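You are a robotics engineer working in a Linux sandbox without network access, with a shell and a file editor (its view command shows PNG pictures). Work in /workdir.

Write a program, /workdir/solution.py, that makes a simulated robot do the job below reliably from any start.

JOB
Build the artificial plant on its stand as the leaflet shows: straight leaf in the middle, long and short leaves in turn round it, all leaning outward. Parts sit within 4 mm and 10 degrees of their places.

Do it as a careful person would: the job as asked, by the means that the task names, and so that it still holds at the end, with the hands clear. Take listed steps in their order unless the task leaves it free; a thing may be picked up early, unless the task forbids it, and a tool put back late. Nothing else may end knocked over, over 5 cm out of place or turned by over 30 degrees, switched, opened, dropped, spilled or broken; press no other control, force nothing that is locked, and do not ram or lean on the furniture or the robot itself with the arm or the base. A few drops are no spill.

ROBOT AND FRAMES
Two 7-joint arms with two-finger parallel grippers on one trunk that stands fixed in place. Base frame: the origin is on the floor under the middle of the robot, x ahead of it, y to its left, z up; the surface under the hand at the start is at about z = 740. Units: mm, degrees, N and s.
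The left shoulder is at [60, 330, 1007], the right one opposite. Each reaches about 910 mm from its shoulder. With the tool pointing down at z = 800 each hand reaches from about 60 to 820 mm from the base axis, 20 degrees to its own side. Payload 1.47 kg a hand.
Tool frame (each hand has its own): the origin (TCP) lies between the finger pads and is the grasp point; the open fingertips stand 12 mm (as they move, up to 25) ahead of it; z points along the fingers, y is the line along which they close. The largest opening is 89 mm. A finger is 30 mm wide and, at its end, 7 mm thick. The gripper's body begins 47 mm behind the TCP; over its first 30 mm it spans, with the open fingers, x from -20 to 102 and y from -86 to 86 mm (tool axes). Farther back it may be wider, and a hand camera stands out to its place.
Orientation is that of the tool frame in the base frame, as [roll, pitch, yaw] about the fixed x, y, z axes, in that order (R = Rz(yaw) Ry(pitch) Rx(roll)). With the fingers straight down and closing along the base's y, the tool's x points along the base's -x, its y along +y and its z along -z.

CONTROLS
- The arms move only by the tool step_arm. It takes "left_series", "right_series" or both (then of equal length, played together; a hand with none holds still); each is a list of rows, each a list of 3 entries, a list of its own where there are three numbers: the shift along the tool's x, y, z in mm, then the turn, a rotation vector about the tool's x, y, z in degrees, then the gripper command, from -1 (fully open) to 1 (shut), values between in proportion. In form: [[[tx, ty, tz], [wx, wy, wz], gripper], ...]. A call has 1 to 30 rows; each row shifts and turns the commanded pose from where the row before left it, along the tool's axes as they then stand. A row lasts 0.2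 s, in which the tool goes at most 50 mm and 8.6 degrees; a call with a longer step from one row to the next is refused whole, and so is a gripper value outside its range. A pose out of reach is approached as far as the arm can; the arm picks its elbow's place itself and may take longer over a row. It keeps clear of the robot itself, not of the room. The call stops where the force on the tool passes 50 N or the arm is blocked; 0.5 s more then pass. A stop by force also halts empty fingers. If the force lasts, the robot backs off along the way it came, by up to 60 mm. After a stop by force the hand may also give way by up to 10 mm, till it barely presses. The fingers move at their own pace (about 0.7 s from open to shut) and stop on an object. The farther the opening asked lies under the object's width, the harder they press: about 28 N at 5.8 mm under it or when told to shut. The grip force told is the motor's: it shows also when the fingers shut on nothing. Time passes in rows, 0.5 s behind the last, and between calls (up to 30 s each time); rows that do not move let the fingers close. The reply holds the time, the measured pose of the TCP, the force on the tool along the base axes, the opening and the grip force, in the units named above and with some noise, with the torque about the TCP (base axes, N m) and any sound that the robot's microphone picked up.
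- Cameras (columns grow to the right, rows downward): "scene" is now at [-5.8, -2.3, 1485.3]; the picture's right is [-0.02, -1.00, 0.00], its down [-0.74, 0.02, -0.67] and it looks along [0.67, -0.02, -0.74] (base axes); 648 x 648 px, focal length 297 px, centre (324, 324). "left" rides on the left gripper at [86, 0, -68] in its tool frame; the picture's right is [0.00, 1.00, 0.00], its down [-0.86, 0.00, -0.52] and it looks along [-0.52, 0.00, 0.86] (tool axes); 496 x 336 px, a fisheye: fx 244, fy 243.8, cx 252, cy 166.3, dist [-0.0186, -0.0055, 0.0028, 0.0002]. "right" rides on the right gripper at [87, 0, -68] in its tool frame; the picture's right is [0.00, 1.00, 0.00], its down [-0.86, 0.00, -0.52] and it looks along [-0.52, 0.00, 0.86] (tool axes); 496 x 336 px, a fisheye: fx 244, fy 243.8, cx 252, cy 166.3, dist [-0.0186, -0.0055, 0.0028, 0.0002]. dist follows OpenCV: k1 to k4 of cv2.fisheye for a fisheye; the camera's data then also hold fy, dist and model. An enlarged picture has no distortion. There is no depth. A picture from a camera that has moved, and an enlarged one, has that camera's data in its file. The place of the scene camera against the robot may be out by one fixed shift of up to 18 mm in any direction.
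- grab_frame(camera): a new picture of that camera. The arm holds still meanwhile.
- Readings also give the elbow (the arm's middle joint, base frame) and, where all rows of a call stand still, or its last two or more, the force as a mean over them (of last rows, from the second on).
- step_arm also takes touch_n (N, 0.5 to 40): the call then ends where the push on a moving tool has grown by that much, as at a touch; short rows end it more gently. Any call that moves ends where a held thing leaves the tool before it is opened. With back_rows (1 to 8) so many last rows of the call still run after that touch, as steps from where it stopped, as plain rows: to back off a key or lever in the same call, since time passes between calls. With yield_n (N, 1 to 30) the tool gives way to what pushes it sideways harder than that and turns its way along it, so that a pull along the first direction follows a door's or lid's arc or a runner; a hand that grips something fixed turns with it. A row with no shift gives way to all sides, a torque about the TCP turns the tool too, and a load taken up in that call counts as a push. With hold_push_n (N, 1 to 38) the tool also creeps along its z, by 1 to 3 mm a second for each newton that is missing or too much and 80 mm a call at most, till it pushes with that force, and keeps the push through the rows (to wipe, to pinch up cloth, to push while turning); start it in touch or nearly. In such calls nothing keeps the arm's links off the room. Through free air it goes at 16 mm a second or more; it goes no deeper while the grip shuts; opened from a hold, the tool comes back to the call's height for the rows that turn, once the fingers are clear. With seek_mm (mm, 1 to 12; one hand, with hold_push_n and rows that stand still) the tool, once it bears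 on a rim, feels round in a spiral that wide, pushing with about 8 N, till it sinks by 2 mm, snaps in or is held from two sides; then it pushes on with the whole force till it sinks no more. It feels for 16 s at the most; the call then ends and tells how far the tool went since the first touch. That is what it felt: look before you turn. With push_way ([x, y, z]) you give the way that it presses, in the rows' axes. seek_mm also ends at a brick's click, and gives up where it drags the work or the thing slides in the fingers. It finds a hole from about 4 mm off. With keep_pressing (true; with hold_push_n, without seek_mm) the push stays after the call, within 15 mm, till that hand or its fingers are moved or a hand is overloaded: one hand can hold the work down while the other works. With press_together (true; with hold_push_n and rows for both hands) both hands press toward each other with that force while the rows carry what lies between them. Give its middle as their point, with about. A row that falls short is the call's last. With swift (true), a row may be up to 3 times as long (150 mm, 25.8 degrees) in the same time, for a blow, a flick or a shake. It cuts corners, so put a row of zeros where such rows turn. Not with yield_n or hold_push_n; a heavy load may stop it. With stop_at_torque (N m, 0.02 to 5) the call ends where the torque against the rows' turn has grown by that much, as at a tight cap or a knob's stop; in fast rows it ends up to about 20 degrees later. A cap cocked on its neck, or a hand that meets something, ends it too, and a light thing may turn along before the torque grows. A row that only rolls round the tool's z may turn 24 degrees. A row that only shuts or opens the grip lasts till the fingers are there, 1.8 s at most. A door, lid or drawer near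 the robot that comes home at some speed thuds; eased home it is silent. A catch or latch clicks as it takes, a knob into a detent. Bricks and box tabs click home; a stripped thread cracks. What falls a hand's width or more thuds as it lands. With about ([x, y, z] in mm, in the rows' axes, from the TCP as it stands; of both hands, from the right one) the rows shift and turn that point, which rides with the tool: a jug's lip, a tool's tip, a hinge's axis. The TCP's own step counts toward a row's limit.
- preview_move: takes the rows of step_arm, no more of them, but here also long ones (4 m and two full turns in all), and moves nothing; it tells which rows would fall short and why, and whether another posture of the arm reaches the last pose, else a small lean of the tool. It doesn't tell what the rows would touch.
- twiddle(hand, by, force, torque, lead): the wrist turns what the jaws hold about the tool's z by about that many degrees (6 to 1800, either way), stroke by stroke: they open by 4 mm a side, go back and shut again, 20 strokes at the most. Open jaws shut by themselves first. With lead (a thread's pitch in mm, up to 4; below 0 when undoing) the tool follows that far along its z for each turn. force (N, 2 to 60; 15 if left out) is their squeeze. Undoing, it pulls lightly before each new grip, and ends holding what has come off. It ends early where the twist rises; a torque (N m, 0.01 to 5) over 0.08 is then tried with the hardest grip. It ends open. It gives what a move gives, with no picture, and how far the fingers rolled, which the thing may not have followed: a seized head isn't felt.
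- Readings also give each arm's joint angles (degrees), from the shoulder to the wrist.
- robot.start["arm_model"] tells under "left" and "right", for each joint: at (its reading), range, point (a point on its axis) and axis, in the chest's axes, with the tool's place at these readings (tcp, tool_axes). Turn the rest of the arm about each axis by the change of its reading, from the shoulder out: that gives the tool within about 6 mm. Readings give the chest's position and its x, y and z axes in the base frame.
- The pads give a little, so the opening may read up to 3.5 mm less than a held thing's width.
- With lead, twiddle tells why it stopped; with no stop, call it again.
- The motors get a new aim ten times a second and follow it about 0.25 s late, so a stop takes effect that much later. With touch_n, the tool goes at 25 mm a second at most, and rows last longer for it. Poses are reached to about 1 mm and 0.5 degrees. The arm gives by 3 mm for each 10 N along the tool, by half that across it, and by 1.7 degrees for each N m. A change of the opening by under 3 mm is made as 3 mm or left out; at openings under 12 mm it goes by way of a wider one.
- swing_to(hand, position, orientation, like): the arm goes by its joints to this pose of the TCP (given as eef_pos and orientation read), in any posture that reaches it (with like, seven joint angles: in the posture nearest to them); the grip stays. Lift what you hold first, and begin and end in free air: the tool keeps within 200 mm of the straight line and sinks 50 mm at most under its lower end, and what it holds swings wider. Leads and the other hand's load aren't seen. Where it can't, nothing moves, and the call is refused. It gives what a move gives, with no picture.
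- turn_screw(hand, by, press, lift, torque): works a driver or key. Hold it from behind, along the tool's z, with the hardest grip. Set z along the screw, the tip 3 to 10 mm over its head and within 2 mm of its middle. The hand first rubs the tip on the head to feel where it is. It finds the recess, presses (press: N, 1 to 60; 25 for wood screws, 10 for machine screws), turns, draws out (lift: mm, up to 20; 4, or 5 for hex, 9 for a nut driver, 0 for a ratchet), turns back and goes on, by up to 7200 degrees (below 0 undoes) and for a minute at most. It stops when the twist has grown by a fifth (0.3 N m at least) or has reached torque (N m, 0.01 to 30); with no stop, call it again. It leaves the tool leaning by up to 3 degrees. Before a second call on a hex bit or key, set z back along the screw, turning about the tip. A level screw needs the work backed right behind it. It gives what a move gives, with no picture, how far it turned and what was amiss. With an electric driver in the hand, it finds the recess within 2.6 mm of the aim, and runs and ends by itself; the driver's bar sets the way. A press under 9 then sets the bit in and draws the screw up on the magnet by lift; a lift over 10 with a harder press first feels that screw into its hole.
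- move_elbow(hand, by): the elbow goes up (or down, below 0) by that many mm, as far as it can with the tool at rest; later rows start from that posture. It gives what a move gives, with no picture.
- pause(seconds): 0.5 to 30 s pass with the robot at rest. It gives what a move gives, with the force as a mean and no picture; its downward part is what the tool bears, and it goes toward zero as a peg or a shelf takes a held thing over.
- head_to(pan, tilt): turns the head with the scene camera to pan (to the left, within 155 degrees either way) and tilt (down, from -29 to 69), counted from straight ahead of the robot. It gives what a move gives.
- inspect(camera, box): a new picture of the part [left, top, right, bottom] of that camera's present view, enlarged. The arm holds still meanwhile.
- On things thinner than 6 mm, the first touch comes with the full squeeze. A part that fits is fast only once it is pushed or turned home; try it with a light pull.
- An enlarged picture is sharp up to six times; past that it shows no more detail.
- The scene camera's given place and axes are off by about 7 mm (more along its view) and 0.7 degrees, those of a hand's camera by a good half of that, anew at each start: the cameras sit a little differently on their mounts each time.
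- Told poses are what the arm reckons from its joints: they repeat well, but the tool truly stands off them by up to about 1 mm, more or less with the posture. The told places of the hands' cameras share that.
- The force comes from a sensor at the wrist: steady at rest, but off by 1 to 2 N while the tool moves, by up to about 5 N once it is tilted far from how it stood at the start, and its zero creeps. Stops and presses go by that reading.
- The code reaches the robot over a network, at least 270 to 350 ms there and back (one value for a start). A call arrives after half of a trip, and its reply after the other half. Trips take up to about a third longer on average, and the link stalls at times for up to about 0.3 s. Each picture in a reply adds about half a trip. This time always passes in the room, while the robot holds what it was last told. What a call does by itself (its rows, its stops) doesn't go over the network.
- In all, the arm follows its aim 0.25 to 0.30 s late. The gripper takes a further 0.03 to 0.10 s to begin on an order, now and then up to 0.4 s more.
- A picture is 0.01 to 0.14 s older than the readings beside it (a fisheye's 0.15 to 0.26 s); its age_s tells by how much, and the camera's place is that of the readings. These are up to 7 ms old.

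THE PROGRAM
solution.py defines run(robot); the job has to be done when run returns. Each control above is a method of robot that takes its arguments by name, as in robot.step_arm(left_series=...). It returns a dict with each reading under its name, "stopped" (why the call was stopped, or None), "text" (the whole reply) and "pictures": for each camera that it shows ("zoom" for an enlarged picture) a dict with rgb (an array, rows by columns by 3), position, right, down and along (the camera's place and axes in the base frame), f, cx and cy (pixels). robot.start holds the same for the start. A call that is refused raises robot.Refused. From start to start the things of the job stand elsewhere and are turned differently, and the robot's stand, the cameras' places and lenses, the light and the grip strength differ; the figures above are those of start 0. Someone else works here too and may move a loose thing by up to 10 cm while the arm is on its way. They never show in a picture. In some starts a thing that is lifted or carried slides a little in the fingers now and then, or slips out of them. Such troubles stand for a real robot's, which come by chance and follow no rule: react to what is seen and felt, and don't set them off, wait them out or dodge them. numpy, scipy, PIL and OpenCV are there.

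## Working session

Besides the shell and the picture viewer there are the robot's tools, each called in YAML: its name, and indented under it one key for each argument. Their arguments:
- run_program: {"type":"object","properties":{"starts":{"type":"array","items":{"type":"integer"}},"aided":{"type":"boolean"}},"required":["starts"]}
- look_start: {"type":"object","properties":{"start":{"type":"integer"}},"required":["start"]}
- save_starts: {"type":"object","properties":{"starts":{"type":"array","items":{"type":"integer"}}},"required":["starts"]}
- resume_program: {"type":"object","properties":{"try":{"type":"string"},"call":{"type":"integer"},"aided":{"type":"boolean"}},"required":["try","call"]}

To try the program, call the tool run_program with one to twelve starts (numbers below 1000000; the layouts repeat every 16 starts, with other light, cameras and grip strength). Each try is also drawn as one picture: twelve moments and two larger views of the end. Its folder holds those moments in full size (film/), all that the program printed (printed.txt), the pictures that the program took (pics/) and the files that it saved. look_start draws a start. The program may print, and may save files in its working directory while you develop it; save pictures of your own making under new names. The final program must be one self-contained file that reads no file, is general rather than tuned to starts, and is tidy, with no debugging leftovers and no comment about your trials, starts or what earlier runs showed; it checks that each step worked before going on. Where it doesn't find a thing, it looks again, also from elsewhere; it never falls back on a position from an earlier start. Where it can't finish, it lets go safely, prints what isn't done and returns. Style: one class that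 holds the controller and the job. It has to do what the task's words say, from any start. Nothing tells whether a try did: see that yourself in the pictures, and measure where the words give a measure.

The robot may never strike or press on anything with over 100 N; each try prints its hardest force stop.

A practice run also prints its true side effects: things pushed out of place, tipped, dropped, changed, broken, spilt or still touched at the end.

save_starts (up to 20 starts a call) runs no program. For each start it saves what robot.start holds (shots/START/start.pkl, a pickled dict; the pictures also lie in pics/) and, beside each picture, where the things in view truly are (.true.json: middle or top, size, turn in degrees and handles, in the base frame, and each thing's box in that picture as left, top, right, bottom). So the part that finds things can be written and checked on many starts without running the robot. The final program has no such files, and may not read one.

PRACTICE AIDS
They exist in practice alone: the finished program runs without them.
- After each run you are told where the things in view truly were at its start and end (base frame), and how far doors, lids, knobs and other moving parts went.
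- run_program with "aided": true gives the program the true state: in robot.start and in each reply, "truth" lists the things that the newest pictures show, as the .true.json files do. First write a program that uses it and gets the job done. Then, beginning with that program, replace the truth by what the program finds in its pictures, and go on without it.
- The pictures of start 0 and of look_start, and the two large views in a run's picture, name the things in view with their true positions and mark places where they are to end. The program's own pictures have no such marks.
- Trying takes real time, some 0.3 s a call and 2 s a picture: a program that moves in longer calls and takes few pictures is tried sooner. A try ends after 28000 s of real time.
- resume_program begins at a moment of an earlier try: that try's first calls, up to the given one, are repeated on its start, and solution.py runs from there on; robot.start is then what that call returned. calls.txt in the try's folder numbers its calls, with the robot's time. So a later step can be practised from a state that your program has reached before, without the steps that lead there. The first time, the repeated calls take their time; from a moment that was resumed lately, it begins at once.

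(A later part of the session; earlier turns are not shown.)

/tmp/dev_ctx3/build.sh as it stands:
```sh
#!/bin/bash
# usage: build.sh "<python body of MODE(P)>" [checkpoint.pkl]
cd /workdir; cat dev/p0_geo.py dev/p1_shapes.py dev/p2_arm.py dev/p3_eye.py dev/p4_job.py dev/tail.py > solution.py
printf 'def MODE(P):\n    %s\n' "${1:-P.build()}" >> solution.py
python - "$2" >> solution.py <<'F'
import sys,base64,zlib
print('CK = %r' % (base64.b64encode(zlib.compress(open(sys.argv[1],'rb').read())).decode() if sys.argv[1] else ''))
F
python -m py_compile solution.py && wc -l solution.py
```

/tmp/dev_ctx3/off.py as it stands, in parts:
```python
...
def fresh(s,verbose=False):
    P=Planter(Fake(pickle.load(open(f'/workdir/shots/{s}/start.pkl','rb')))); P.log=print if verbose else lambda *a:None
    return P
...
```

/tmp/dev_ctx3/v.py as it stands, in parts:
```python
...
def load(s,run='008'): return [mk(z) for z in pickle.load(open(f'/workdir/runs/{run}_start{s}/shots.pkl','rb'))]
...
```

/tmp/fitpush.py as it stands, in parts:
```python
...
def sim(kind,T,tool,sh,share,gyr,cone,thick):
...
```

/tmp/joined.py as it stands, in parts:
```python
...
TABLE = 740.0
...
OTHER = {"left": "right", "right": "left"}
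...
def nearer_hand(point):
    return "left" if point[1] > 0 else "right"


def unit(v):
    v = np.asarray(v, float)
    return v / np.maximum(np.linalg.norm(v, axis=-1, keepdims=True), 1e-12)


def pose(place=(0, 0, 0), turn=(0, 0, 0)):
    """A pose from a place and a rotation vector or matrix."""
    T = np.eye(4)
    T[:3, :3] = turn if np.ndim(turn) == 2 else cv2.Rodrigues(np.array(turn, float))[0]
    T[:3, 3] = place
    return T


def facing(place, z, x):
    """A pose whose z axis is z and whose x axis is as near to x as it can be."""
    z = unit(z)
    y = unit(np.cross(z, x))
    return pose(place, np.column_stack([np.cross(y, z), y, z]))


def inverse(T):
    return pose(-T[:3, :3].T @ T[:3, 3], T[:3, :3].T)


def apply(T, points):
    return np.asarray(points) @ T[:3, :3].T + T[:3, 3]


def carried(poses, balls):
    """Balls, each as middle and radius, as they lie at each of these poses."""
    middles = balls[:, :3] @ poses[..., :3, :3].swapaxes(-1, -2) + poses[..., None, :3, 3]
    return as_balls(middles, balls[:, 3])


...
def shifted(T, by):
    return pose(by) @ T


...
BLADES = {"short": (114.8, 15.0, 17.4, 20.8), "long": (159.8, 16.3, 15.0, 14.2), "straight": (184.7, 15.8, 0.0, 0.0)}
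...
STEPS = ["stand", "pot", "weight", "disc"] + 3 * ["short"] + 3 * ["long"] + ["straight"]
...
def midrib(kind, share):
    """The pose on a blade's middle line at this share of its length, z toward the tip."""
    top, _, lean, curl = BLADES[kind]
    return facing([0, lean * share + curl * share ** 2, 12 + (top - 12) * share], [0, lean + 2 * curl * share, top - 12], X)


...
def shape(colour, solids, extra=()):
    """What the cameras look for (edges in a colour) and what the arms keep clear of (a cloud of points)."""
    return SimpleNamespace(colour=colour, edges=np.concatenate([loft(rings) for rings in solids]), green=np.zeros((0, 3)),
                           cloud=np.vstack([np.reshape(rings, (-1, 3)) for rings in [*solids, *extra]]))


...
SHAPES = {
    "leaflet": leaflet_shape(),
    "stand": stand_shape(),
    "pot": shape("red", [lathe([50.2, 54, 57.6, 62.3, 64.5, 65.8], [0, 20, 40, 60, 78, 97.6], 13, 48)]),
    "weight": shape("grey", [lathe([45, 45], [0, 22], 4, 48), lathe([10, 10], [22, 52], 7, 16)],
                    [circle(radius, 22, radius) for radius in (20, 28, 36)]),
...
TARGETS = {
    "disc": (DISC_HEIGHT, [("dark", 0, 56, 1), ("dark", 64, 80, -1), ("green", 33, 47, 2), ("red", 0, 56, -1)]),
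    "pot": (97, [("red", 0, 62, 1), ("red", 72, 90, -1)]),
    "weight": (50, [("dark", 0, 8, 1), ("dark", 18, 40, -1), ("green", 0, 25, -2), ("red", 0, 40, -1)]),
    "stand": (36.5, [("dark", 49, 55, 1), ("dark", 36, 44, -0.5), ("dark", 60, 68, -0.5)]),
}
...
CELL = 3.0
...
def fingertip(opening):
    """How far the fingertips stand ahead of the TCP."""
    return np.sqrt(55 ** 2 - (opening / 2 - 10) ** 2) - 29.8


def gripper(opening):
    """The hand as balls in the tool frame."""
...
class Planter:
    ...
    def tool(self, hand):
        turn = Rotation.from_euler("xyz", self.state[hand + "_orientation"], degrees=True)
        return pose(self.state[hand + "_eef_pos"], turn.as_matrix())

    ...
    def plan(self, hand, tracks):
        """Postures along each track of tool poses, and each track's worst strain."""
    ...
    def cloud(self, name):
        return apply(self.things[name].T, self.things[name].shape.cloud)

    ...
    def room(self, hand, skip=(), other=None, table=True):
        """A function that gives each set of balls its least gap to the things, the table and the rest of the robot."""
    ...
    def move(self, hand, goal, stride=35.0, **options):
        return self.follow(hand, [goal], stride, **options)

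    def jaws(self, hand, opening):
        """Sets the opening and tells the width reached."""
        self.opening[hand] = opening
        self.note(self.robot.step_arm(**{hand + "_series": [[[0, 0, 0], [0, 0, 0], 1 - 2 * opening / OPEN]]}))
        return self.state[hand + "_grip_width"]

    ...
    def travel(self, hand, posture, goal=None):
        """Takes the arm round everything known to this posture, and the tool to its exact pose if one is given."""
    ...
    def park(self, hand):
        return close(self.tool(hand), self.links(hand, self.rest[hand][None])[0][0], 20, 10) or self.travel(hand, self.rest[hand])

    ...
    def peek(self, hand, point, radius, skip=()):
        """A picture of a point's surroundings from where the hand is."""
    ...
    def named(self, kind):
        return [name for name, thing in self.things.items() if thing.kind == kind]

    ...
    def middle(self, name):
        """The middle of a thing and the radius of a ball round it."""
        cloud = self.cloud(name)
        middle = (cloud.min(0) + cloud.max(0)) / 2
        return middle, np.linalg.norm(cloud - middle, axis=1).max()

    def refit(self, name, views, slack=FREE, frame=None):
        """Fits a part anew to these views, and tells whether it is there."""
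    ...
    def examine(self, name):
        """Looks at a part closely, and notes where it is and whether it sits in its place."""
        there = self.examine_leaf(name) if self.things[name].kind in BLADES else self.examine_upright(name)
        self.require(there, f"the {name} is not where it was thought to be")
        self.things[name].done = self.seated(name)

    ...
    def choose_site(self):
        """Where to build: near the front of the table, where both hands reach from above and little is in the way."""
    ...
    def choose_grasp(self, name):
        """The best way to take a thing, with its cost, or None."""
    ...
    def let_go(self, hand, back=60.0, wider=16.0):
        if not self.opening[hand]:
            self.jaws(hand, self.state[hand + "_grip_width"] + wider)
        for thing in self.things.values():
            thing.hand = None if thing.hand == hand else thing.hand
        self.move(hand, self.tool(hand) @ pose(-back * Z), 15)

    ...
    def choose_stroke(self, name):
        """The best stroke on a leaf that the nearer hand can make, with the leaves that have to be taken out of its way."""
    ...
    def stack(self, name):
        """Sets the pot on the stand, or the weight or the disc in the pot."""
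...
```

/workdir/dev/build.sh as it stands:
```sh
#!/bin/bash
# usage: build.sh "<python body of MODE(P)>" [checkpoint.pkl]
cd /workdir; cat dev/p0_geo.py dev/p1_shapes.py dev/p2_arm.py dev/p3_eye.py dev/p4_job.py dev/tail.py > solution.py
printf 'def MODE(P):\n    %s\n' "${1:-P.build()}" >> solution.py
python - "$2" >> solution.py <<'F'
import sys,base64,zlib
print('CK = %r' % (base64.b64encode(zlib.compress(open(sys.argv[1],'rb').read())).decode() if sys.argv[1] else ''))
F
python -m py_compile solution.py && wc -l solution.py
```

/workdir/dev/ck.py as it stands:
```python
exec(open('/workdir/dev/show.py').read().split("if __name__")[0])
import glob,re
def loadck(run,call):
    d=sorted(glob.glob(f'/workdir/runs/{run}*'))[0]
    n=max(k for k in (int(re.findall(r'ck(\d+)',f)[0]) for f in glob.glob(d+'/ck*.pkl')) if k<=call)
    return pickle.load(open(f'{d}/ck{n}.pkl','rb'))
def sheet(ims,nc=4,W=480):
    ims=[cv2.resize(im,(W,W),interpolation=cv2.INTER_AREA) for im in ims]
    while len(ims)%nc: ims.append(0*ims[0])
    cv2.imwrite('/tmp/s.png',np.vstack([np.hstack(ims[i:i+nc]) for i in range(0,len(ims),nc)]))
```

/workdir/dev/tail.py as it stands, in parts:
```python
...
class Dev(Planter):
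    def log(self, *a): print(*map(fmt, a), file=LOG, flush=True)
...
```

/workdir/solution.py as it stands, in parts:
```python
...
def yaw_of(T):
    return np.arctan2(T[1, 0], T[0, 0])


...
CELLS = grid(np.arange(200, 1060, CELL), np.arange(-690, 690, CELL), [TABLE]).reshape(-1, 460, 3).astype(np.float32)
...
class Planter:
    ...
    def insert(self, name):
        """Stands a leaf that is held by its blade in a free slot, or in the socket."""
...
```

View /tmp/s.png

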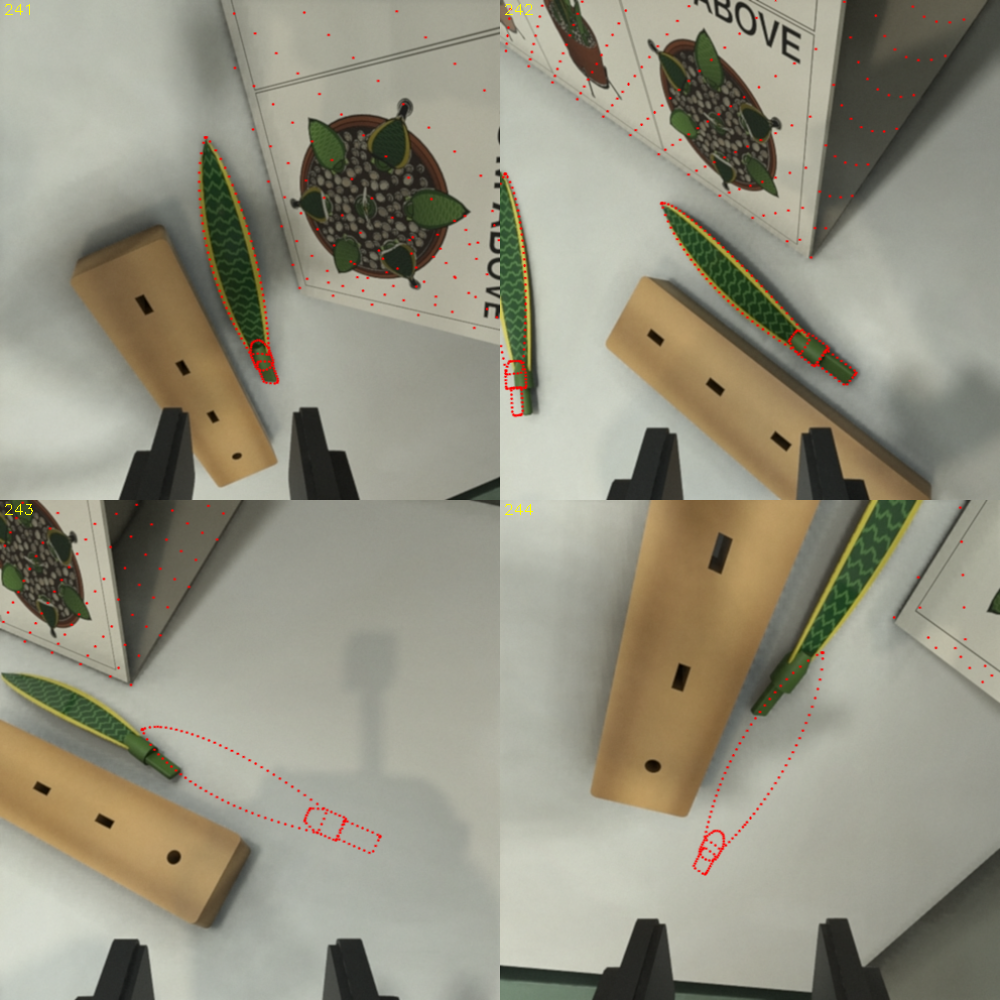

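```bash
cd /workdir; for d in runs/02[0-2]_*; do awk -v d=$(basename $d) '/^grasp/{g=$2" "$3} /^==/{s=$2} /left the tool/{sub(/stopped in/,""); print d, g, s, $1,$4,$5,$6,$7,$8,$9}' $d/log.txt; done | cut -c1-120; grep -h "^leaflet" runs/02[0-2]_*/log.txt | awk '{print $2}' | sort -n | head -8 | xargs; cat /tmp/t4.py
```

```text
020_start18 long leaf hand_over #855 25 [ 334.1 497.2 1148. ]
020_start19 long leaf insert #490 22 [ 553.6 42. 1020.8] [19
020_start19 straight leaf hand_over #715 16 [ 614.1 -202.9 850.7] [
020_start19 straight leaf insert #774 18 [ 609.4 14.6 1057.9] [
020_start28 long leaf hand_over #488 3 [ 651.9 -213.5 869.4] [
020_start30 weight left stack #140 1 [457.8 291. 836.5] [ 5
020_start30 short leaf hand_over #279 30 [583.6 296.5 871. ] [
020_start30 straight leaf set_aside #606 8 [ 498.5 -413.6 826.6] [
020_start30 long leaf advance #655 4 [ 446.1 -260.5 814.3] [
021_start22 long leaf hand_over #485 22 [ 606.5 -273.8 832. ]
021_start22 straight leaf hand_over #683 8 [ 583.4 -296.5 838.5] [
021_start31 short leaf hand_over #382 2 [659. 328. 867.4] [ 7
021_start42 stand left advance #75 4 [632. 100.2 836.3] [20 36
022_start33 weight left stack #135 16 [421.8 190.7 938. ] [
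022_start33 short leaf insert #315 3 [ 505.8 161.9 1023.2] [25
022_start35 short leaf hand_over #455 30 [624.8 229. 839.6] [ 1
022_start35 long leaf advance #560 4 [ 615.2 -196.5 814.8] [
022_start36 disc left advance #309 4 [529.4 436.1 837.6] [ 0
022_start45 short leaf insert #337 4 [558. -16.2 992.2] [ -3
022_start50 stand right advance #94 4 [641.2 -40.3 836. ] [26
022_start50 disc right stack #252 4 [ 531.2 -223.6 912.4] [
5.38 5.83 6.30 6.38 6.61 6.68 6.74 6.88
exec(open('/workdir/dev/ck.py').read())
exec(open('/tmp/fitpush.py').read().split("res=[]")[0].split("\n",1)[1])
run=sys.argv[1]
for seed in range(int(sys.argv[2])):
    P=fresh(int(run.split('start')[-1])%16); ck=loadck(run,int(sys.argv[3]) if len(sys.argv)>3 else 66); P.things,P.inset=ck['things'],ck['inset']; P.floor=TABLE; P.random=np.random.default_rng(seed)
    for k in TARGETS: P.things.pop(k,None)
    for n,t in list(P.things.items()):
        if n in P.things and t.kind in BLADES and not t.done and not P.choose_grasp(n):
            par=(P.random.uniform(.12,.3),P.random.uniform(35,75),P.random.uniform(.35,.8),9); o=[]; T0=t.T
            for k in range(7):
                t0=time.time(); g=P.choose_grasp(n)
                if g: o.append('grasp %.1f'%g.cost); break
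                try: s=P.choose_stroke(n)
                except Trouble as e: o.append('STUCK'); break
                if s.blockers: o.append('remove '+s.blockers[0]); del P.things[s.blockers[0]]; continue
                t.T=sim(t.kind,t.T,s.tool,s.shift,*par); o.append(f"{apply(s.tool,fingertip(0)*Z)[:2].round()}+{s.shift[:2].round()}->{t.T[:2,3].round()}{t.T[:2,2]} {time.time()-t0:.0f}s")
            print(n,T0[:2,3].round(),T0[:2,2],*o,sep=' | ',flush=True); del P.things[n]
```

```bash
cd /workdir; export OMP_NUM_THREADS=1 OPENBLAS_NUM_THREADS=1; cat dev/ck.py; cat /tmp/fitpush.py | head -40; python - <<'E'
import pickle,numpy as np,sys,glob,os,re
sys.path.insert(0,'/workdir')
np.set_printoptions(suppress=True,precision=1)
import solution as S
seen={}
for d in sorted(glob.glob('runs/02[0-2]_*'),reverse=True):
    s=int(d.split('start')[-1])%16
    if s in seen: continue
    cks=sorted(int(re.findall(r'ck(\d+)',f)[0]) for f in glob.glob(d+'/ck*.pkl'))
    ck=pickle.load(open(f'{d}/ck{cks[1]}.pkl','rb')); seen[s]=(d,cks[1],ck)
for s in sorted(seen):
    d,n,ck=seen[s]; ins=ck['inset']; C=S.CELLS[ins>0]
    print(s,d[5:],n,'table',C[:,0].min(),C[:,0].max(),C[:,1].min(),C[:,1].max(), *[f"{k[:6]}:{t.T[0,3]:.0f},{t.T[1,3]:.0f},{np.degrees(S.yaw_of(t.T)):.0f}" for k,t in ck['things'].items() if t.kind in('leaflet','rack')])
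E
```

```text
exec(open('/workdir/dev/show.py').read().split("if __name__")[0])
import glob,re
def loadck(run,call):
    d=sorted(glob.glob(f'/workdir/runs/{run}*'))[0]
    n=max(k for k in (int(re.findall(r'ck(\d+)',f)[0]) for f in glob.glob(d+'/ck*.pkl')) if k<=call)
    return pickle.load(open(f'{d}/ck{n}.pkl','rb'))
def sheet(ims,nc=4,W=480):
    ims=[cv2.resize(im,(W,W),interpolation=cv2.INTER_AREA) for im in ims]
    while len(ims)%nc: ims.append(0*ims[0])
    cv2.imwrite('/tmp/s.png',np.vstack([np.hstack(ims[i:i+nc]) for i in range(0,len(ims),nc)]))
exec(open('/workdir/dev/ck.py').read())
data=pickle.load(open('/tmp/strokes.pkl','rb')); bad={1,8,14,17,18}
plane=np.array([1,1j,0])
def sim(kind,T,tool,sh,share,gyr,cone,thick):
    shape=SHAPES[kind]; centre=apply(T,midrib(kind,share)[:3,3]); rim=(apply(T,shape.cloud)[::3]-centre)@plane
    low=apply(tool,grid([-15,15],[0],[fingertip(0)])); low=low[low[:,2].argmin()] if np.ptp(low[:,2])>2 else low.mean(0)
    start=(low-centre)@plane; L=np.linalg.norm(sh); way=sh@plane/L; on=abs(rim-start).min()<10
    passed=1e3*on*(shape.cloud[::3,2]>20); shift,turn=0j,1+0j
    for step in range(1,int(L/2)+1):
        finger=(start+2*step*way-shift)/turn; arm=rim[(abs(rim-finger)+passed).argmin()]; normal=(arm-finger)/abs(arm-finger)
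        force=gyr**2*way/turn+arm*(way/turn*arm.conjugate()).real
        force=normal*np.exp(1j*np.clip(np.angle(force/normal),-cone,cone)); spin=(force*arm.conjugate()).imag/gyr**2
        amount=max(thick-abs(arm-finger),0)/max(((force+1j*spin*arm)/normal).real,.5)
        shift,turn=shift+amount*force*turn,turn*np.exp(1j*amount*spin)
    return pose(centre+level(np.array(shift)),np.angle(turn)*Z)@shifted(T,-centre)
res=[]
for par in grid([.05,.12,.2,.3],[25,35,50,70],[.3,.45,.7,1.],[9]):
    e=[]
    for i,(d,kind,T0,tool,sh,T1) in enumerate(data):
        if i in bad: continue
        T=sim(kind,T0,tool,sh,*par); e.append(np.mean([np.linalg.norm((apply(T,p)-apply(T1,p))[:2]) for p in (0*Z,60*Z)]))
    res.append((np.mean(e),par,np.round(e)))
res.sort(key=lambda r:r[0])
for r in res[:8]+[r for r in res if tuple(r[1][:3]) in((.2,35,.45),(.2,25,.45),(.2,70,.7))]: print(round(r[0],1),r[1]*[100,1,100,1],r[2])
0 022_start48 61 table 251.0 1058.0 -690.0 597.0 leafle:863,-108,0 rack 1:776,-321,90 rack 2:804,184,90
1 022_start33 59 table 251.0 1058.0 -654.0 645.0 leafle:821,0,0 rack 1:724,-269,90 rack 2:759,259,80
2 022_start50 81 table 248.0 1058.0 -648.0 645.0 leafle:827,-30,0 rack 1:728,-273,90 rack 2:754,234,90
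3 022_start35 87 table 248.0 1058.0 -543.0 687.0 leafle:833,120,0 rack 1:738,-205,89 rack 2:754,335,90
4 022_start36 66 table 248.0 1058.0 -555.0 687.0 leafle:821,96,0 rack 1:726,-169,90 rack 2:742,320,91
5 022_start37 62 table 248.0 1058.0 -603.0 687.0 leafle:821,54,0 rack 1:661,-232,85 rack 2:756,219,91
6 022_start38 64 table 248.0 1058.0 -690.0 546.0 leafle:827,-102,0 rack 1:697,-417,86 rack 2:754,136,90
7 021_start39 62 table 248.0 1058.0 -648.0 654.0 leafle:821,0,0 rack 1:700,291,77 rack 2:723,-273,90
8 022_start40 59 table 251.0 1058.0 -690.0 594.0 leafle:875,-48,0 rack 1:767,-321,86 rack 2:803,185,90
9 021_start41 63 table 251.0 1058.0 -546.0 687.0 leafle:821,102,0 rack 1:725,-168,90 rack 2:755,335,90
10 021_start42 62 table 248.0 1058.0 -549.0 687.0 leafle:827,102,0 rack 1:707,-121,92 rack 2:760,363,94
11 021_start43 60 table 251.0 1058.0 -645.0 642.0 leafle:827,6,0 rack 1:726,-268,90 rack 2:761,243,99
12 021_start44 99 table 251.0 1058.0 -645.0 642.0 leafle:809,-126,0 rack 1:724,-269,90 rack 2:840,216,94
13 022_start45 66 table 248.0 1058.0 -561.0 687.0 leafle:821,102,0 rack 1:728,-176,90 rack 2:753,334,91
14 021_start46 88 table 251.0 1058.0 -594.0 687.0 leafle:827,24,0 rack 1:724,-229,80 rack 2:761,326,79
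15 022_start47 60 table 248.0 1058.0 -546.0 687.0 leafle:821,102,0 rack 1:755,334,90 rack 2:757,-190,93
```

```bash
cd /workdir; export OMP_NUM_THREADS=1 OPENBLAS_NUM_THREADS=1; cat dev/show.py | head -40; cat > dev/synth.py <<'E'
exec(open('/workdir/dev/ck.py').read())
exec(open('/tmp/fitpush.py').read().split("res=[]")[0].split("\n",3)[3].join(["plane=np.array([1,1j,0])\n",""]))
import copy
def bases():
    seen={}
    for d in sorted(glob.glob('/workdir/runs/02[0-2]_*'),reverse=True):
        s=int(d.split('start')[-1])%16
        if s in seen: continue
        cks=sorted(int(re.findall(r'ck(\d+)',f)[0]) for f in glob.glob(d+'/ck*.pkl'))
        seen[s]=pickle.load(open(f'{d}/ck{cks[1]}.pkl','rb'))
    return seen
B=bases()
SH={0:-50,1:0,2:0,3:100,4:100,5:50,6:-100,7:0,8:-50,9:100,10:100,11:0,12:0,13:100,14:50,15:100}
POOL={k:[] for k in BLADES}; REST={k:[] for k in BLADES}
for s,ck in B.items():
    for t in ck['things'].values():
        if t.kind in BLADES:
            c=apply(t.T,SHAPES[t.kind].cloud); m=(c.min(0)+c.max(0))/2
            if c[:,2].max()<TABLE+26: POOL[t.kind].append(m[:2]-[0,SH[s]]); REST[t.kind].append(shifted(t.T,-m*[1,1,0]))
def layout(seed):
    r=np.random.default_rng(seed); s=r.integers(16); ck=B[s]
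    th={n:SimpleNamespace(**vars(t)) for n,t in ck['things'].items() if t.kind not in BLADES}
    for t in th.values(): t.shape=SHAPES.get(t.kind,t.shape)
    for kind in STEPS[4:]:
        tree=cKDTree(np.vstack([apply(t.T,t.shape.cloud) for t in th.values()])[:,:2])
        while True:
            m=POOL[kind][r.integers(len(POOL[kind]))]+[0,SH[s]]+r.normal(size=2)*40
            T=pose([*m,0],r.uniform(0,7)*Z)@REST[kind][r.integers(len(REST[kind]))]
            c=apply(T,SHAPES[kind].cloud)
            inside=any(t.kind=='rack' and (abs(apply(inverse(t.T),c))[:,:2]<t.shape.cloud.max(0)[:2]).all(1).any() for t in th.values())
            L=th['leaflet']; cl=apply(inverse(L.T),c); inside|=((cl[:,0]>0)&(abs(cl[:,1])<210)).any()
            if not inside and tree.query(c[:,:2])[0].min()>2 and m[0]<930 and ndimage.map_coordinates(ck['inset'],((c-CELLS[0,0])[:,:2]/CELL).T,order=0).min()>30: break
        n=next(n for n in (f"{kind} leaf {k}" for k in (1,2,3)) if n not in th)
        th[n]=SimpleNamespace(kind=kind,shape=SHAPES[kind],T=T,hand=None,hold=None,done=False)
    return s,th,ck['inset']
def play(seed,P=None):
    s,th,inset=layout(seed); P=P or fresh(s); P.things,P.inset,P.floor,P.random,P.ungripped=th,inset,TABLE,np.random.default_rng(seed),[]
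    P.site=P.choose_site(); out=[]; trace=[]
    for k in TARGETS: th[k].T=shifted(th[k].T,(P.site-th[k].T[:3,3])*[1,1,0])
    for kind in STEPS[4:]:
        o=[]
        for k in range(12):
            costs={n:P.choose_grasp(n) for n in P.named(kind)}
            n=min(costs,key=lambda n:costs[n].cost if costs[n] else 30); g=costs[n]; t=th[n]
            if g:
                if o or g.cost>8: o.append('grasp %.1f'%g.cost)
                break
            if not o: o.append(f"{n} {t.T[:2,3].round()}{t.T[:2,2]}")
            par=(P.random.uniform(.12,.3),P.random.uniform(35,75),P.random.uniform(.35,.8),9)
            try: st=P.choose_stroke(n)
            except Trouble as e: o.append('STUCK'); trace.append(({a:(b.kind,b.T) for a,b in th.items()},n,None)); break
            if st.blockers:
                o.append('aside'); b=th[st.blockers[0]]; b.T=shifted(b.T,[450,np.sign(b.T[1,3])*(300+60*k),b.T[2,3]]-b.T[:3,3]); continue
            trace.append(({a:(b.kind,b.T) for a,b in th.items()},n,st))
            t.T=sim(t.kind,t.T,st.tool,st.shift,*par); o.append('push')
        else: o.append('ENDLESS')
        if o: out.append(' '.join(o))
        del th[n]
    return s,out,trace
if __name__=='__main__':
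    P=fresh(1)
    for seed in (range(int(sys.argv[1]),int(sys.argv[2])) if len(sys.argv)==3 else map(int,sys.argv[1].split(','))):
        t0=time.time(); s,out,trace=play(seed,P)
        if out: print(seed,s,*out,'%.0fs'%(time.time()-t0),sep=' | ',flush=True)
        if trace: pickle.dump(trace,open(f'/tmp/tr{seed}.pkl','wb'))
E
timeout 550 python dev/synth.py 0 40
```

```text
# show.py run idx,idx [W] [ncols] : shots with the outlines of things as known two shots later
exec(open('/workdir/dev/off.py').read())
def loadrun(d):
    import glob
    d=sorted(glob.glob(f'/workdir/runs/{d}*'))[0]; D=pickle.load(open(d+'/shots.pkl','rb'))
    P=fresh(int(d.split('start')[-1])%16); P.white=D.get('white',P.white); P.log=print; return P,D
def restore(P,D,i,later=0,skip=None):
    S=D['shots']; z=dict(S[i]); z['rgb']=cv2.imdecode(z['rgb'],1); P.state.update(z['state']); P.mount=dict(z['mount'] if not later else S[min(i+later,len(S)-1)]['mount']); P.robot.shot=z
    th=S[i+later]['things'] if i+later<len(S) else D['things']
    P.things={n:SimpleNamespace(kind=k,shape=SHAPES[k],T=T,hand=h,done=d,hold=inverse(P.tool(h))@T if h else None) for n,(k,T,h,d) in th.items() if k in SHAPES}
    v=P.snap(z['cam'],[0,0,1,1],list(P.things) if skip is None else skip); v.rgb=z['rgb']; return v
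if __name__=='__main__' and sys.argv[0].endswith('show.py'):
    P,D=loadrun(sys.argv[1]); W=int(sys.argv[3]) if len(sys.argv)>3 else 496; nc=int(sys.argv[4]) if len(sys.argv)>4 else 4; ims=[]
    for a in sys.argv[2].split(','):
        i=int(a.rstrip('+r')); v=restore(P,D,i,a.count('+'))
        im=v.rgb[...,::-1].copy() if 'r' in a else drawing(P,v); im=cv2.resize(im,(W,W),interpolation=cv2.INTER_AREA); cv2.putText(im,a,(3,14),0,.5,(0,255,255),1); ims.append(im)
    while len(ims)%nc: ims.append(0*ims[0])
    cv2.imwrite('/tmp/s.png',np.vstack([np.hstack(ims[i:i+nc]) for i in range(0,len(ims),nc)]))
0 | 13 | short leaf 1 [803. 356.][-0.   0.9] push grasp 1.8 | 17s
1 | 7 | short leaf 2 [902. 429.][-0.6 -0.8] push grasp 1.3 | long leaf 1 [ 679. -399.][-0.3  0.9] push grasp 0.4 | 34s
7 | 15 | straight leaf 1 [ 859. -411.][0.2 1. ] push grasp 1.9 | 18s
8 | 11 | straight leaf 1 [ 934. -327.][-0.5 -0.9] push grasp 8.2 | 29s
10 | 12 | short leaf 1 [930. 390.][-0.5 -0.8] push grasp 1.5 | 20s
```

```bash
cd /workdir; export OMP_NUM_THREADS=1 OPENBLAS_NUM_THREADS=1; nproc; sed -i "s/        if out: print(seed,s/        if out or seed%10==0: print(seed,s/" dev/synth.py; time timeout 570 python dev/synth.py 11 60
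```

```text
1
12 | 9 | short leaf 2 [942. 333.][-0.9  0.3] push push push push push push push push push push push push ENDLESS | 350s
real	9m30.014s
user	9m8.853s
sys	0m14.357s
```

```bash
cd /workdir; export OMP_NUM_THREADS=1 OPENBLAS_NUM_THREADS=1; sed -i 's/for k in range(12):/for k in range(6):/' dev/synth.py; cp solution.py /tmp/sol_022.py; cat dev/off.py | head -20
```

```text
import pickle,time,sys
src=''.join(open(f'/workdir/dev/{p}.py').read() for p in('p0_geo','p1_shapes','p2_arm','p3_eye'))
import os
if os.path.exists('/workdir/dev/p4_job.py'): src+=open('/workdir/dev/p4_job.py').read()
open('/tmp/joined.py','w').write(src); exec(compile(src,'/tmp/joined.py','exec'))
np.set_printoptions(suppress=True,precision=1,linewidth=160)
class Fake:
    def __init__(s,st): s.start=st
    def inspect(s,**k): return {'pictures':{'zoom':s.shot}}
def fresh(s,verbose=False):
    P=Planter(Fake(pickle.load(open(f'/workdir/shots/{s}/start.pkl','rb')))); P.log=print if verbose else lambda *a:None
    return P
def replay(P,z):
    for h,k in(('left','left'),('right','right_pose')):
        p,R=z[k]; P.state[h+'_eef_pos']=p; P.state[h+'_orientation']=Rotation.from_matrix(R).as_euler('xyz',degrees=True)
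        P.state[h+'_joint angles']=np.degrees(P.rest[h])
    P.robot.shot=z; v=P.snap(z['cam'],[0,0,1,1]); v.rgb=z['rgb']; return v
KN={'three-legged plant stand':'stand','clay pot':'pot','cement weight':'weight','pebble disc':'disc','long leaf':'long','short leaf':'short','straight leaf':'straight'}
def truth(s):
    import json,glob
```

```bash
cd /workdir; export OMP_NUM_THREADS=1 OPENBLAS_NUM_THREADS=1; (nohup python dev/synth.py 13 140 > /tmp/synth1.txt 2>&1 &) ; cat > /tmp/mode.txt <<'E'
for name in [n for n, t in P.things.items() if t.kind in BLADES][:7]:
        t = P.things[name]
        if P.middle(name)[0][0] > 780: continue
        P.examine(name); t = P.things[name]
        rib = t.T @ midrib(t.kind, 0.5); hand = nearer_hand(rib[:3, 3]); P.park(OTHER[hand])
        along = unit(rib[:3, 2] * [1, 1, 0])
        tools = np.array([facing(rib[:3, 3] * [1, 1, 0] + (TABLE + 1.5 + fingertip(30)) * Z, -Z, s * along) for s in (1, -1)])
        gaps = P.room(hand, [name], table=False)(carried(tools, gripper(44)))
        q, strain = P.plan(hand, np.stack([shifted(tools, 60 * Z), tools], 1)); strain[gaps < 2] = np.inf; k = np.argmin(strain)
        P.log("EDGE", name, "rib height", rib[2, 3] - TABLE, "y", t.T[:3, 1], "gaps", gaps, strain)
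        if not np.isfinite(strain[k]): continue
        P.jaws(hand, 44); P.travel(hand, q[k, 0]); P.move(hand, tools[k], 2.5, touch_n=4)
        w = P.jaws(hand, 0); t.hand, t.hold = hand, inverse(P.tool(hand)) @ t.T
        P.move(hand, shifted(tools[k], 45 * Z), 12); P.move(hand, shifted(tools[k], 45 * Z - 60 * X), 20)
        P.log("WIDTH", w, P.state[hand + "_grip_width"], P.state[hand + "_grasp_force"])
        P.refit(name, [P.peek(hand, *P.middle(name), [name])])
        P.move(hand, shifted(tools[k], 45 * Z), 20); P.move(hand, tools[k], 2.5, touch_n=4); P.let_go(hand)
E
dev/build.sh "$(cat /tmp/mode.txt)" runs/022_start48/ck61.pkl
```

```text
1705 solution.py
```

resume_program:
  try: "022_start48"
  call: 61

```text
start 48: the program ran to its end; ended at 273 s after 58 calls; force stops 0; side effects: none; picture: runs/023_start48/film.png
truly, at the start (base frame, mm): three-legged plant stand middle [705.0, -63.0, 774.0], turned -90.0 degrees; clay pot middle [679.0, 103.0, 789.0], turned 15.0 degrees; cement weight middle [525.0, 340.0, 766.0], turned -4.0 degrees; pebble disc middle [537.0, -178.0, 761.0], turned 92.0 degrees; long leaf middle [713.0, -238.0, 748.0], turned -25.0 degrees; short leaf middle [664.0, 306.0, 751.0], turned 99.0 degrees; long leaf middle [681.0, -372.0, 746.0], turned -32.0 degrees; short leaf middle [919.0, 213.0, 751.0], turned 178.0 degrees; long leaf middle [759.0, -462.0, 748.0], turned -108.0 degrees; short leaf middle [487.0, 29.0, 751.0], turned 87.0 degrees; straight leaf middle [900.0, -493.0, 745.0], turned -32.0 degrees; short leaf rack middle [805.0, 185.0, 754.0], turned -90.0 degrees
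truly, at the end (base frame, mm): three-legged plant stand middle [705.0, -63.0, 774.0], turned -90.0 degrees; clay pot middle [679.0, 103.0, 789.0], turned 15.0 degrees; cement weight middle [525.0, 340.0, 766.0], turned -4.0 degrees; pebble disc middle [537.0, -178.0, 761.0], turned 92.0 degrees; long leaf middle [713.0, -237.0, 748.0], turned -26.0 degrees; short leaf middle [666.0, 304.0, 751.0], turned 101.0 degrees; long leaf middle [667.0, -365.0, 746.0], turned -29.0 degrees; short leaf middle [919.0, 213.0, 751.0], turned 178.0 degrees; long leaf middle [759.0, -462.0, 748.0], turned -108.0 degrees; short leaf middle [489.0, 27.0, 751.0], turned 87.0 degrees; straight leaf middle [900.0, -493.0, 745.0], turned -32.0 degrees; long leaf rack middle [775.0, -320.0, 754.0], turned -90.0 degrees; plant leaflet middle [952.0, -107.0, 873.0], turned -89.0 degrees
```

```bash
cd /workdir; dev/lg 023_start48 all | grep -A14 "^EDGE" | grep -v "shot\|^leaf\|rack again" | cut -c1-150
```

```text
EDGE long leaf 1 rib height 3.63 y [ 0.2 -0. 1. ] gaps [-4.4 -4.4] [inf inf]
 #67 step r 25 [ 330.1 -500.2 1149.7] [-12 -29 -14 113 -7 95 -24] w 88.9 F [ 0. -0.2 0.4] off 0.37 0.25 
 #68 step l 22 [666.8 386.6 917.3] [-20 33 6 83 26 71 -45] w 88.9 F [0. 0.3 1. ] off 2.06 0.26 
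 #70 step l 14 [640.3 260.9 939. ] [ 5 18 6 101 -14 54 -45] w 88.9 F [-0.3 0. -0.2] off 1.92 0.36 
EDGE short leaf 2 rib height 3.14 y [-0.3 -0.1 0.9] gaps [40.4 58.8] [2.1 0.2]
 #72 step l 1 [640.2 261.1 938.8] [ 5 18 6 101 -14 54 -45] w 43.7 F [-0.1 -0.1 0. ] 
 #73 step l 10 [648.6 301.9 826.8] [ 5 32 -3 97 2 51 11] w 43.7 F [-0.5 0. 0.1] off 1.13 0.23 
 #74 step l 25 T [648.4 302.2 766.8] [ 5 38 -3 98 3 44 10] w 43.7 F [-0.2 -0.3 0.3] off 0.86 0.34 
 #75 step l 1 [649.2 302.3 768.8] [ 5 38 -3 98 3 44 10] w 0.0 F [-0.1 0. 3.3] 
 #76 step l 4 [648.3 301.7 793.1] [ 5 35 -3 98 2 47 10] w 0.0 F [-0.7 0.2 0.1] stopped in row 3 (left hand): the held thing left the tool; the command
 #77 step l 4 [588.2 303.5 811.7] [ 6 23 -3 114 2 43 11] w 0.0 F [-0.5 0.2 0.1] off 0.69 0.29 
WIDTH 0.00 0.00 19.20
refit short leaf 2 1 0.14 [ -7.5 -4. -26.6] 16.86
 #79 step l 4 [648.8 303.1 812.3] [ 5 33 -3 98 2 50 10] w 0.0 F [-0.2 -0.4 0.4] off 0.86 0.27 
 #80 step l 19 T [648.7 303.2 769. ] [ 5 37 -3 98 3 44 11] w 0.0 F [-0.5 0.2 1.1] stopped in row 19 (left hand): the force on the tool changed by as m
 #81 step l 1 [648.7 303.2 769.2] [ 5 37 -3 98 3 44 11] w 16.0 F [-0.3 0.2 1.1] 
 #82 step l 5 [648.1 303.4 828.8] [ 5 31 -3 97 2 51 11] w 16.0 F [0. 0.4 0. ] off 0.80 0.00 
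 #83 step l 2 [629.7 286.1 887.4] [ 8 25 -3 96 0 61 12] w 16.0 F [-0.2 -0.4 0.5] off 1.32 0.47 
--
EDGE short leaf 3 rib height 2.98 y [-0.3 0. 0.9] gaps [90.8 51. ] [0.9 0.4]
 #89 step l 1 [506.3 111.6 949.1] [ 13 1 6 122 26 51 17] w 44.1 F [0. 0.3 0.5] 
 #90 step l 5 [471.4 29.4 826.8] [ 28 18 9 118 -4 43 36] w 44.1 F [-0.1 -0.1 0.7] off 0.41 0.26 
 #91 step l 25 T [471.7 29.4 766.4] [ 28 26 8 120 -6 35 37] w 44.1 F [-0.1 -0.1 0.6] off 0.10 0.28 
 #92 step l 1 [472.7 29.1 768.6] [ 28 25 8 120 -6 35 37] w 0.0 F [-0.2 0.1 4. ] 
 #93 step l 4 [471.2 29.4 792.1] [ 28 22 8 119 -5 38 37] w 0.0 F [-0.6 0. 0. ] stopped in row 3 (left hand): the held thing left the tool; the command
 #94 step l 4 [411.5 29.1 811.2] [ 30 13 11 130 -4 37 40] w 0.0 F [0. 0. 0.1] off 0.44 0.36 
WIDTH 0.00 0.00 17.70
refit short leaf 3 1 0.18 [ 0.1 0.9 20.6] 15.83
 #96 step l 4 [472.1 30. 811.9] [ 28 20 9 119 -5 41 36] w 0.0 F [-0.1 -0.1 0.4] off 0.86 0.22 
 #97 step l 19 T [471.6 29.6 768.8] [ 28 25 8 120 -6 35 37] w 0.0 F [-0.1 -0.1 0.9] stopped in row 19 (left hand): the force on the tool changed by as
 #98 step l 1 [471.5 29.6 768.8] [ 28 25 8 120 -6 35 37] w 16.0 F [-0.5 0.1 0.5] 
 #99 step l 4 [470.5 29.9 828.5] [ 27 18 9 119 -4 43 36] w 16.0 F [0. 0.3 0.2] off 0.87 0.00 
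 #100 step l 24 [ 330.2 498.4 1150.8] [ -4 -30 -18 113 -10 96 -21] w 16.0 F [-0.4 0.2 -0.1] off 1.80 0.47 
--
EDGE long leaf 2 rib height 3.23 y [0.1 0.2 1. ] gaps [-6.2 -6.2] [inf inf]
 #105 step r 14 [ 651.7 -305. 1015.2] [ -1 18 6 87 -7 69 -86] w 88.9 F [-0.4 -0.3 0.2] off 1.77 0.21 
 #107 step r 14 [ 671. -477.4 946.9] [-23 34 -1 78 34 75 -48] w 88.9 F [ 1.1 -0.3 -0.3] off 0.98 0.29 
EDGE long leaf 3 rib height 8.43 y [-0.5 0.2 -0.9] gaps [17. 17.] [0.3 0.2]
 #109 step r 1 [ 670.7 -478.1 946.9] [-24 34 -1 78 34 74 -48] w 44.5 F [ 0.9 0. -0.4] 
 #110 step r 12 [ 674.7 -388.2 825.3] [ -1 37 -5 89 4 54 -64] w 44.5 F [-0.3 0.1 -0.2] off 1.19 0.36 
 #111 step r 24 T [ 674.7 -387.3 766.3] [ -2 42 -4 90 4 47 -64] w 44.5 F [-0.2 -0.1 0. ] off 0.72 0.23 
 #112 step r 1 [ 674.6 -387.4 765.8] [ -2 42 -4 90 4 47 -64] w 4.6 F [-0.2 -0.2 0.2] 
 #113 step r 4 [ 674.5 -388.1 811.2] [ -2 38 -4 89 3 53 -64] w 4.6 F [-0.3 -0.2 -0.3] off 0.32 0.16 
 #114 step r 3 [ 614.8 -387.8 811.3] [ -2 28 -5 107 3 46 -64] w 4.6 F [ 0.1 -0.3 0.2] off 0.31 0.10 
WIDTH 4.60 4.60 22.20
refit long leaf 3 1 0.25 [-4.2 2.3 1.2] 4.21
 #116 step r 3 [ 674.3 -387.5 810.3] [ -2 38 -4 90 3 52 -64] w 4.6 F [ 0.3 -0.2 0. ] off 1.32 0.21 
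 #117 step r 18 T [ 674.9 -388.1 766. ] [ -3 42 -4 90 3 47 -64] w 4.6 F [-0.2 -0.1 -0.1] off 0.54 0.23 
 #118 step r 1 [ 674.9 -388.1 766.1] [ -3 42 -4 90 3 47 -64] w 20.9 F [-0.2 0. 0.1] 
 #119 step r 4 [ 674.1 -388. 826.4] [ -3 37 -4 89 3 54 -63] w 20.9 F [-0.1 -0.3 -0.1] off 0.65 0.10 
real 59.14 cpu 9.70 sim 272.60 calls 119
```

```bash
cd /workdir; dev/sum 022_start37 0 200; dev/seg 022_start37 84 112 150 | grep -v "^ #.*step"; echo; dev/sum 022_start45 0 200;  dev/seg 022_start45 60 75 150 | grep -v "^ #.*step" | tail -8; for r in 021_start31 021_start32 021_start46 021_start43 022_start38; do echo $r; dev/sum $r | tr '|' '\n' | grep -B1 TROUBLE | xargs; done; cat /tmp/synth1.txt
```

```text
survey [0] @ 0 | grasp stand r 0.20 | TROUBLE the stand has moved @ 72 | survey [70] @ 75 | grasp stand l 0.19 | grasp pot l 0.14 | grasp weight l 0.21 | 
 #84 shot 36 left
 #86 swin l 0 [ 395.2 60.7 1130.1] [ 48 -26 2 125 -25 62 57] w 88.9 F [0.2 0.1 1. ] 
 #87 shot 37 left
 #88 shot 38 left
 #90 shot 39 left
 #91 shot 40 left
 #93 swin l 0 [ 329.9 499.8 1150.2] [-31 -28 -1 113 0 95 -32] w 88.9 F [-0.2 0.2 0.2] 
 #95 shot 41 right
 #96 shot 42 right
 #98 shot 43 right
 #99 shot 44 right
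 #101 shot 45 right
 #102 shot 46 right
 #104 shot 47 right
 #105 shot 48 right
 #107 shot 49 right
 #108 shot 50 right
leaflet 8.13
disc [0.53 0.13 0.12 0.06 0.07 0.04 0.08 0.05 0.06 0.06 0.05 0.08]
pot [0.74 0.06 0.01 0.01 0.01 0.03 0.03 0.01 0.01 0.01 0.01 0.00]
weight [0.06 0.49 0.02 0.06 0.09 0.08 0.06 0.12 0.05 0.04 0.14 0.05]
stand [0.48 0.12 0.15 0.16 0.12 0.04 0.03 0.03 0.05 0.03 0.05 0.18]
rack [226. 57.] [ 660.8 -232.2 740. ] 85.51 0.40
rack [ 59. 172.] [755.5 218.8 740. ] 90.79 0.36
leaf 0.54 0 16645 2032 [ 730. -343. 754.] [ 0.7 0.7 -0. ] 5 long 0.63
leaf 0.54 0 14385 1715 [ 790. -287. 754.] [ 0.5 0.9 -0. ] 5 long 0.59
leaf 0.54 0 11692 1664 [ 527. -367. 753.] [0.9 0.5 0. ] 3 straight 0.68
leaf 0.54 0 9647 1534 [712. -71. 751.] [-1. 0.3 -0. ] 5 long 0.62
leaf 0.54 0 8023 1624 [754. 125. 767.] [ 0.7 -0.7 -0.2] 5 short 0.63
leaf 0.54 0 5240 1130 [410. 310. 752.] [ 0.6 0.8 -0. ] 2 short 0.71
leaf 0.54 0 3986 1589 [773. 222. 830.] [ 0.2 -0. 1. ] 5 short 0.70
== advance [stand] @ 108
 #111 shot 51 left

survey [0] @ 0 | grasp disc l 0.32 | set_aside [disc] @ 79 | grasp long l 1 | set_aside [long 1] @ 104 | TROUBLE the stand is not where it was thought to be @ 116 | survey [70] @ 119 | grasp stand l 0.19 | grasp pot r 0.19 | 
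== advance [stand] @ 66
 #68 shot 28 right
 #70 shot 29 right
refit disc 2 0.69 [1.1 0.6 0. ] 0.17
grasp disc left 0.32 38 [-0. -0. -1.] [ 40.5 18.7 0. 112.7 0. 48.7 -6. ]
 #72 swin r 0 [ 329.8 -500.4 1149.7] [-31 -28 -1 113 0 95 -32] w 88.8 F [0.1 0.1 0.3] 
 #75 shot 30 left
refit disc 1 0.85 [-0.7 0.5 0. ] 0.08
021_start31
grasp weight l 0.22 TROUBLE the weight has moved @ 130 -- grasp short l 2 TROUBLE the short 2 was not brought to the other hand @ 382
021_start32
grasp weight l 0.52 TROUBLE the weight has moved @ 155
021_start46
inserted -0.26 TROUBLE the short 3 is not where it was thought to be @ 421
021_start43
grasp short l 3 TROUBLE the fingers met something on their way to the short 3 @ 329
022_start38
grasp short l 3 TROUBLE the fingers met something on their way to the short 3 @ 374
```

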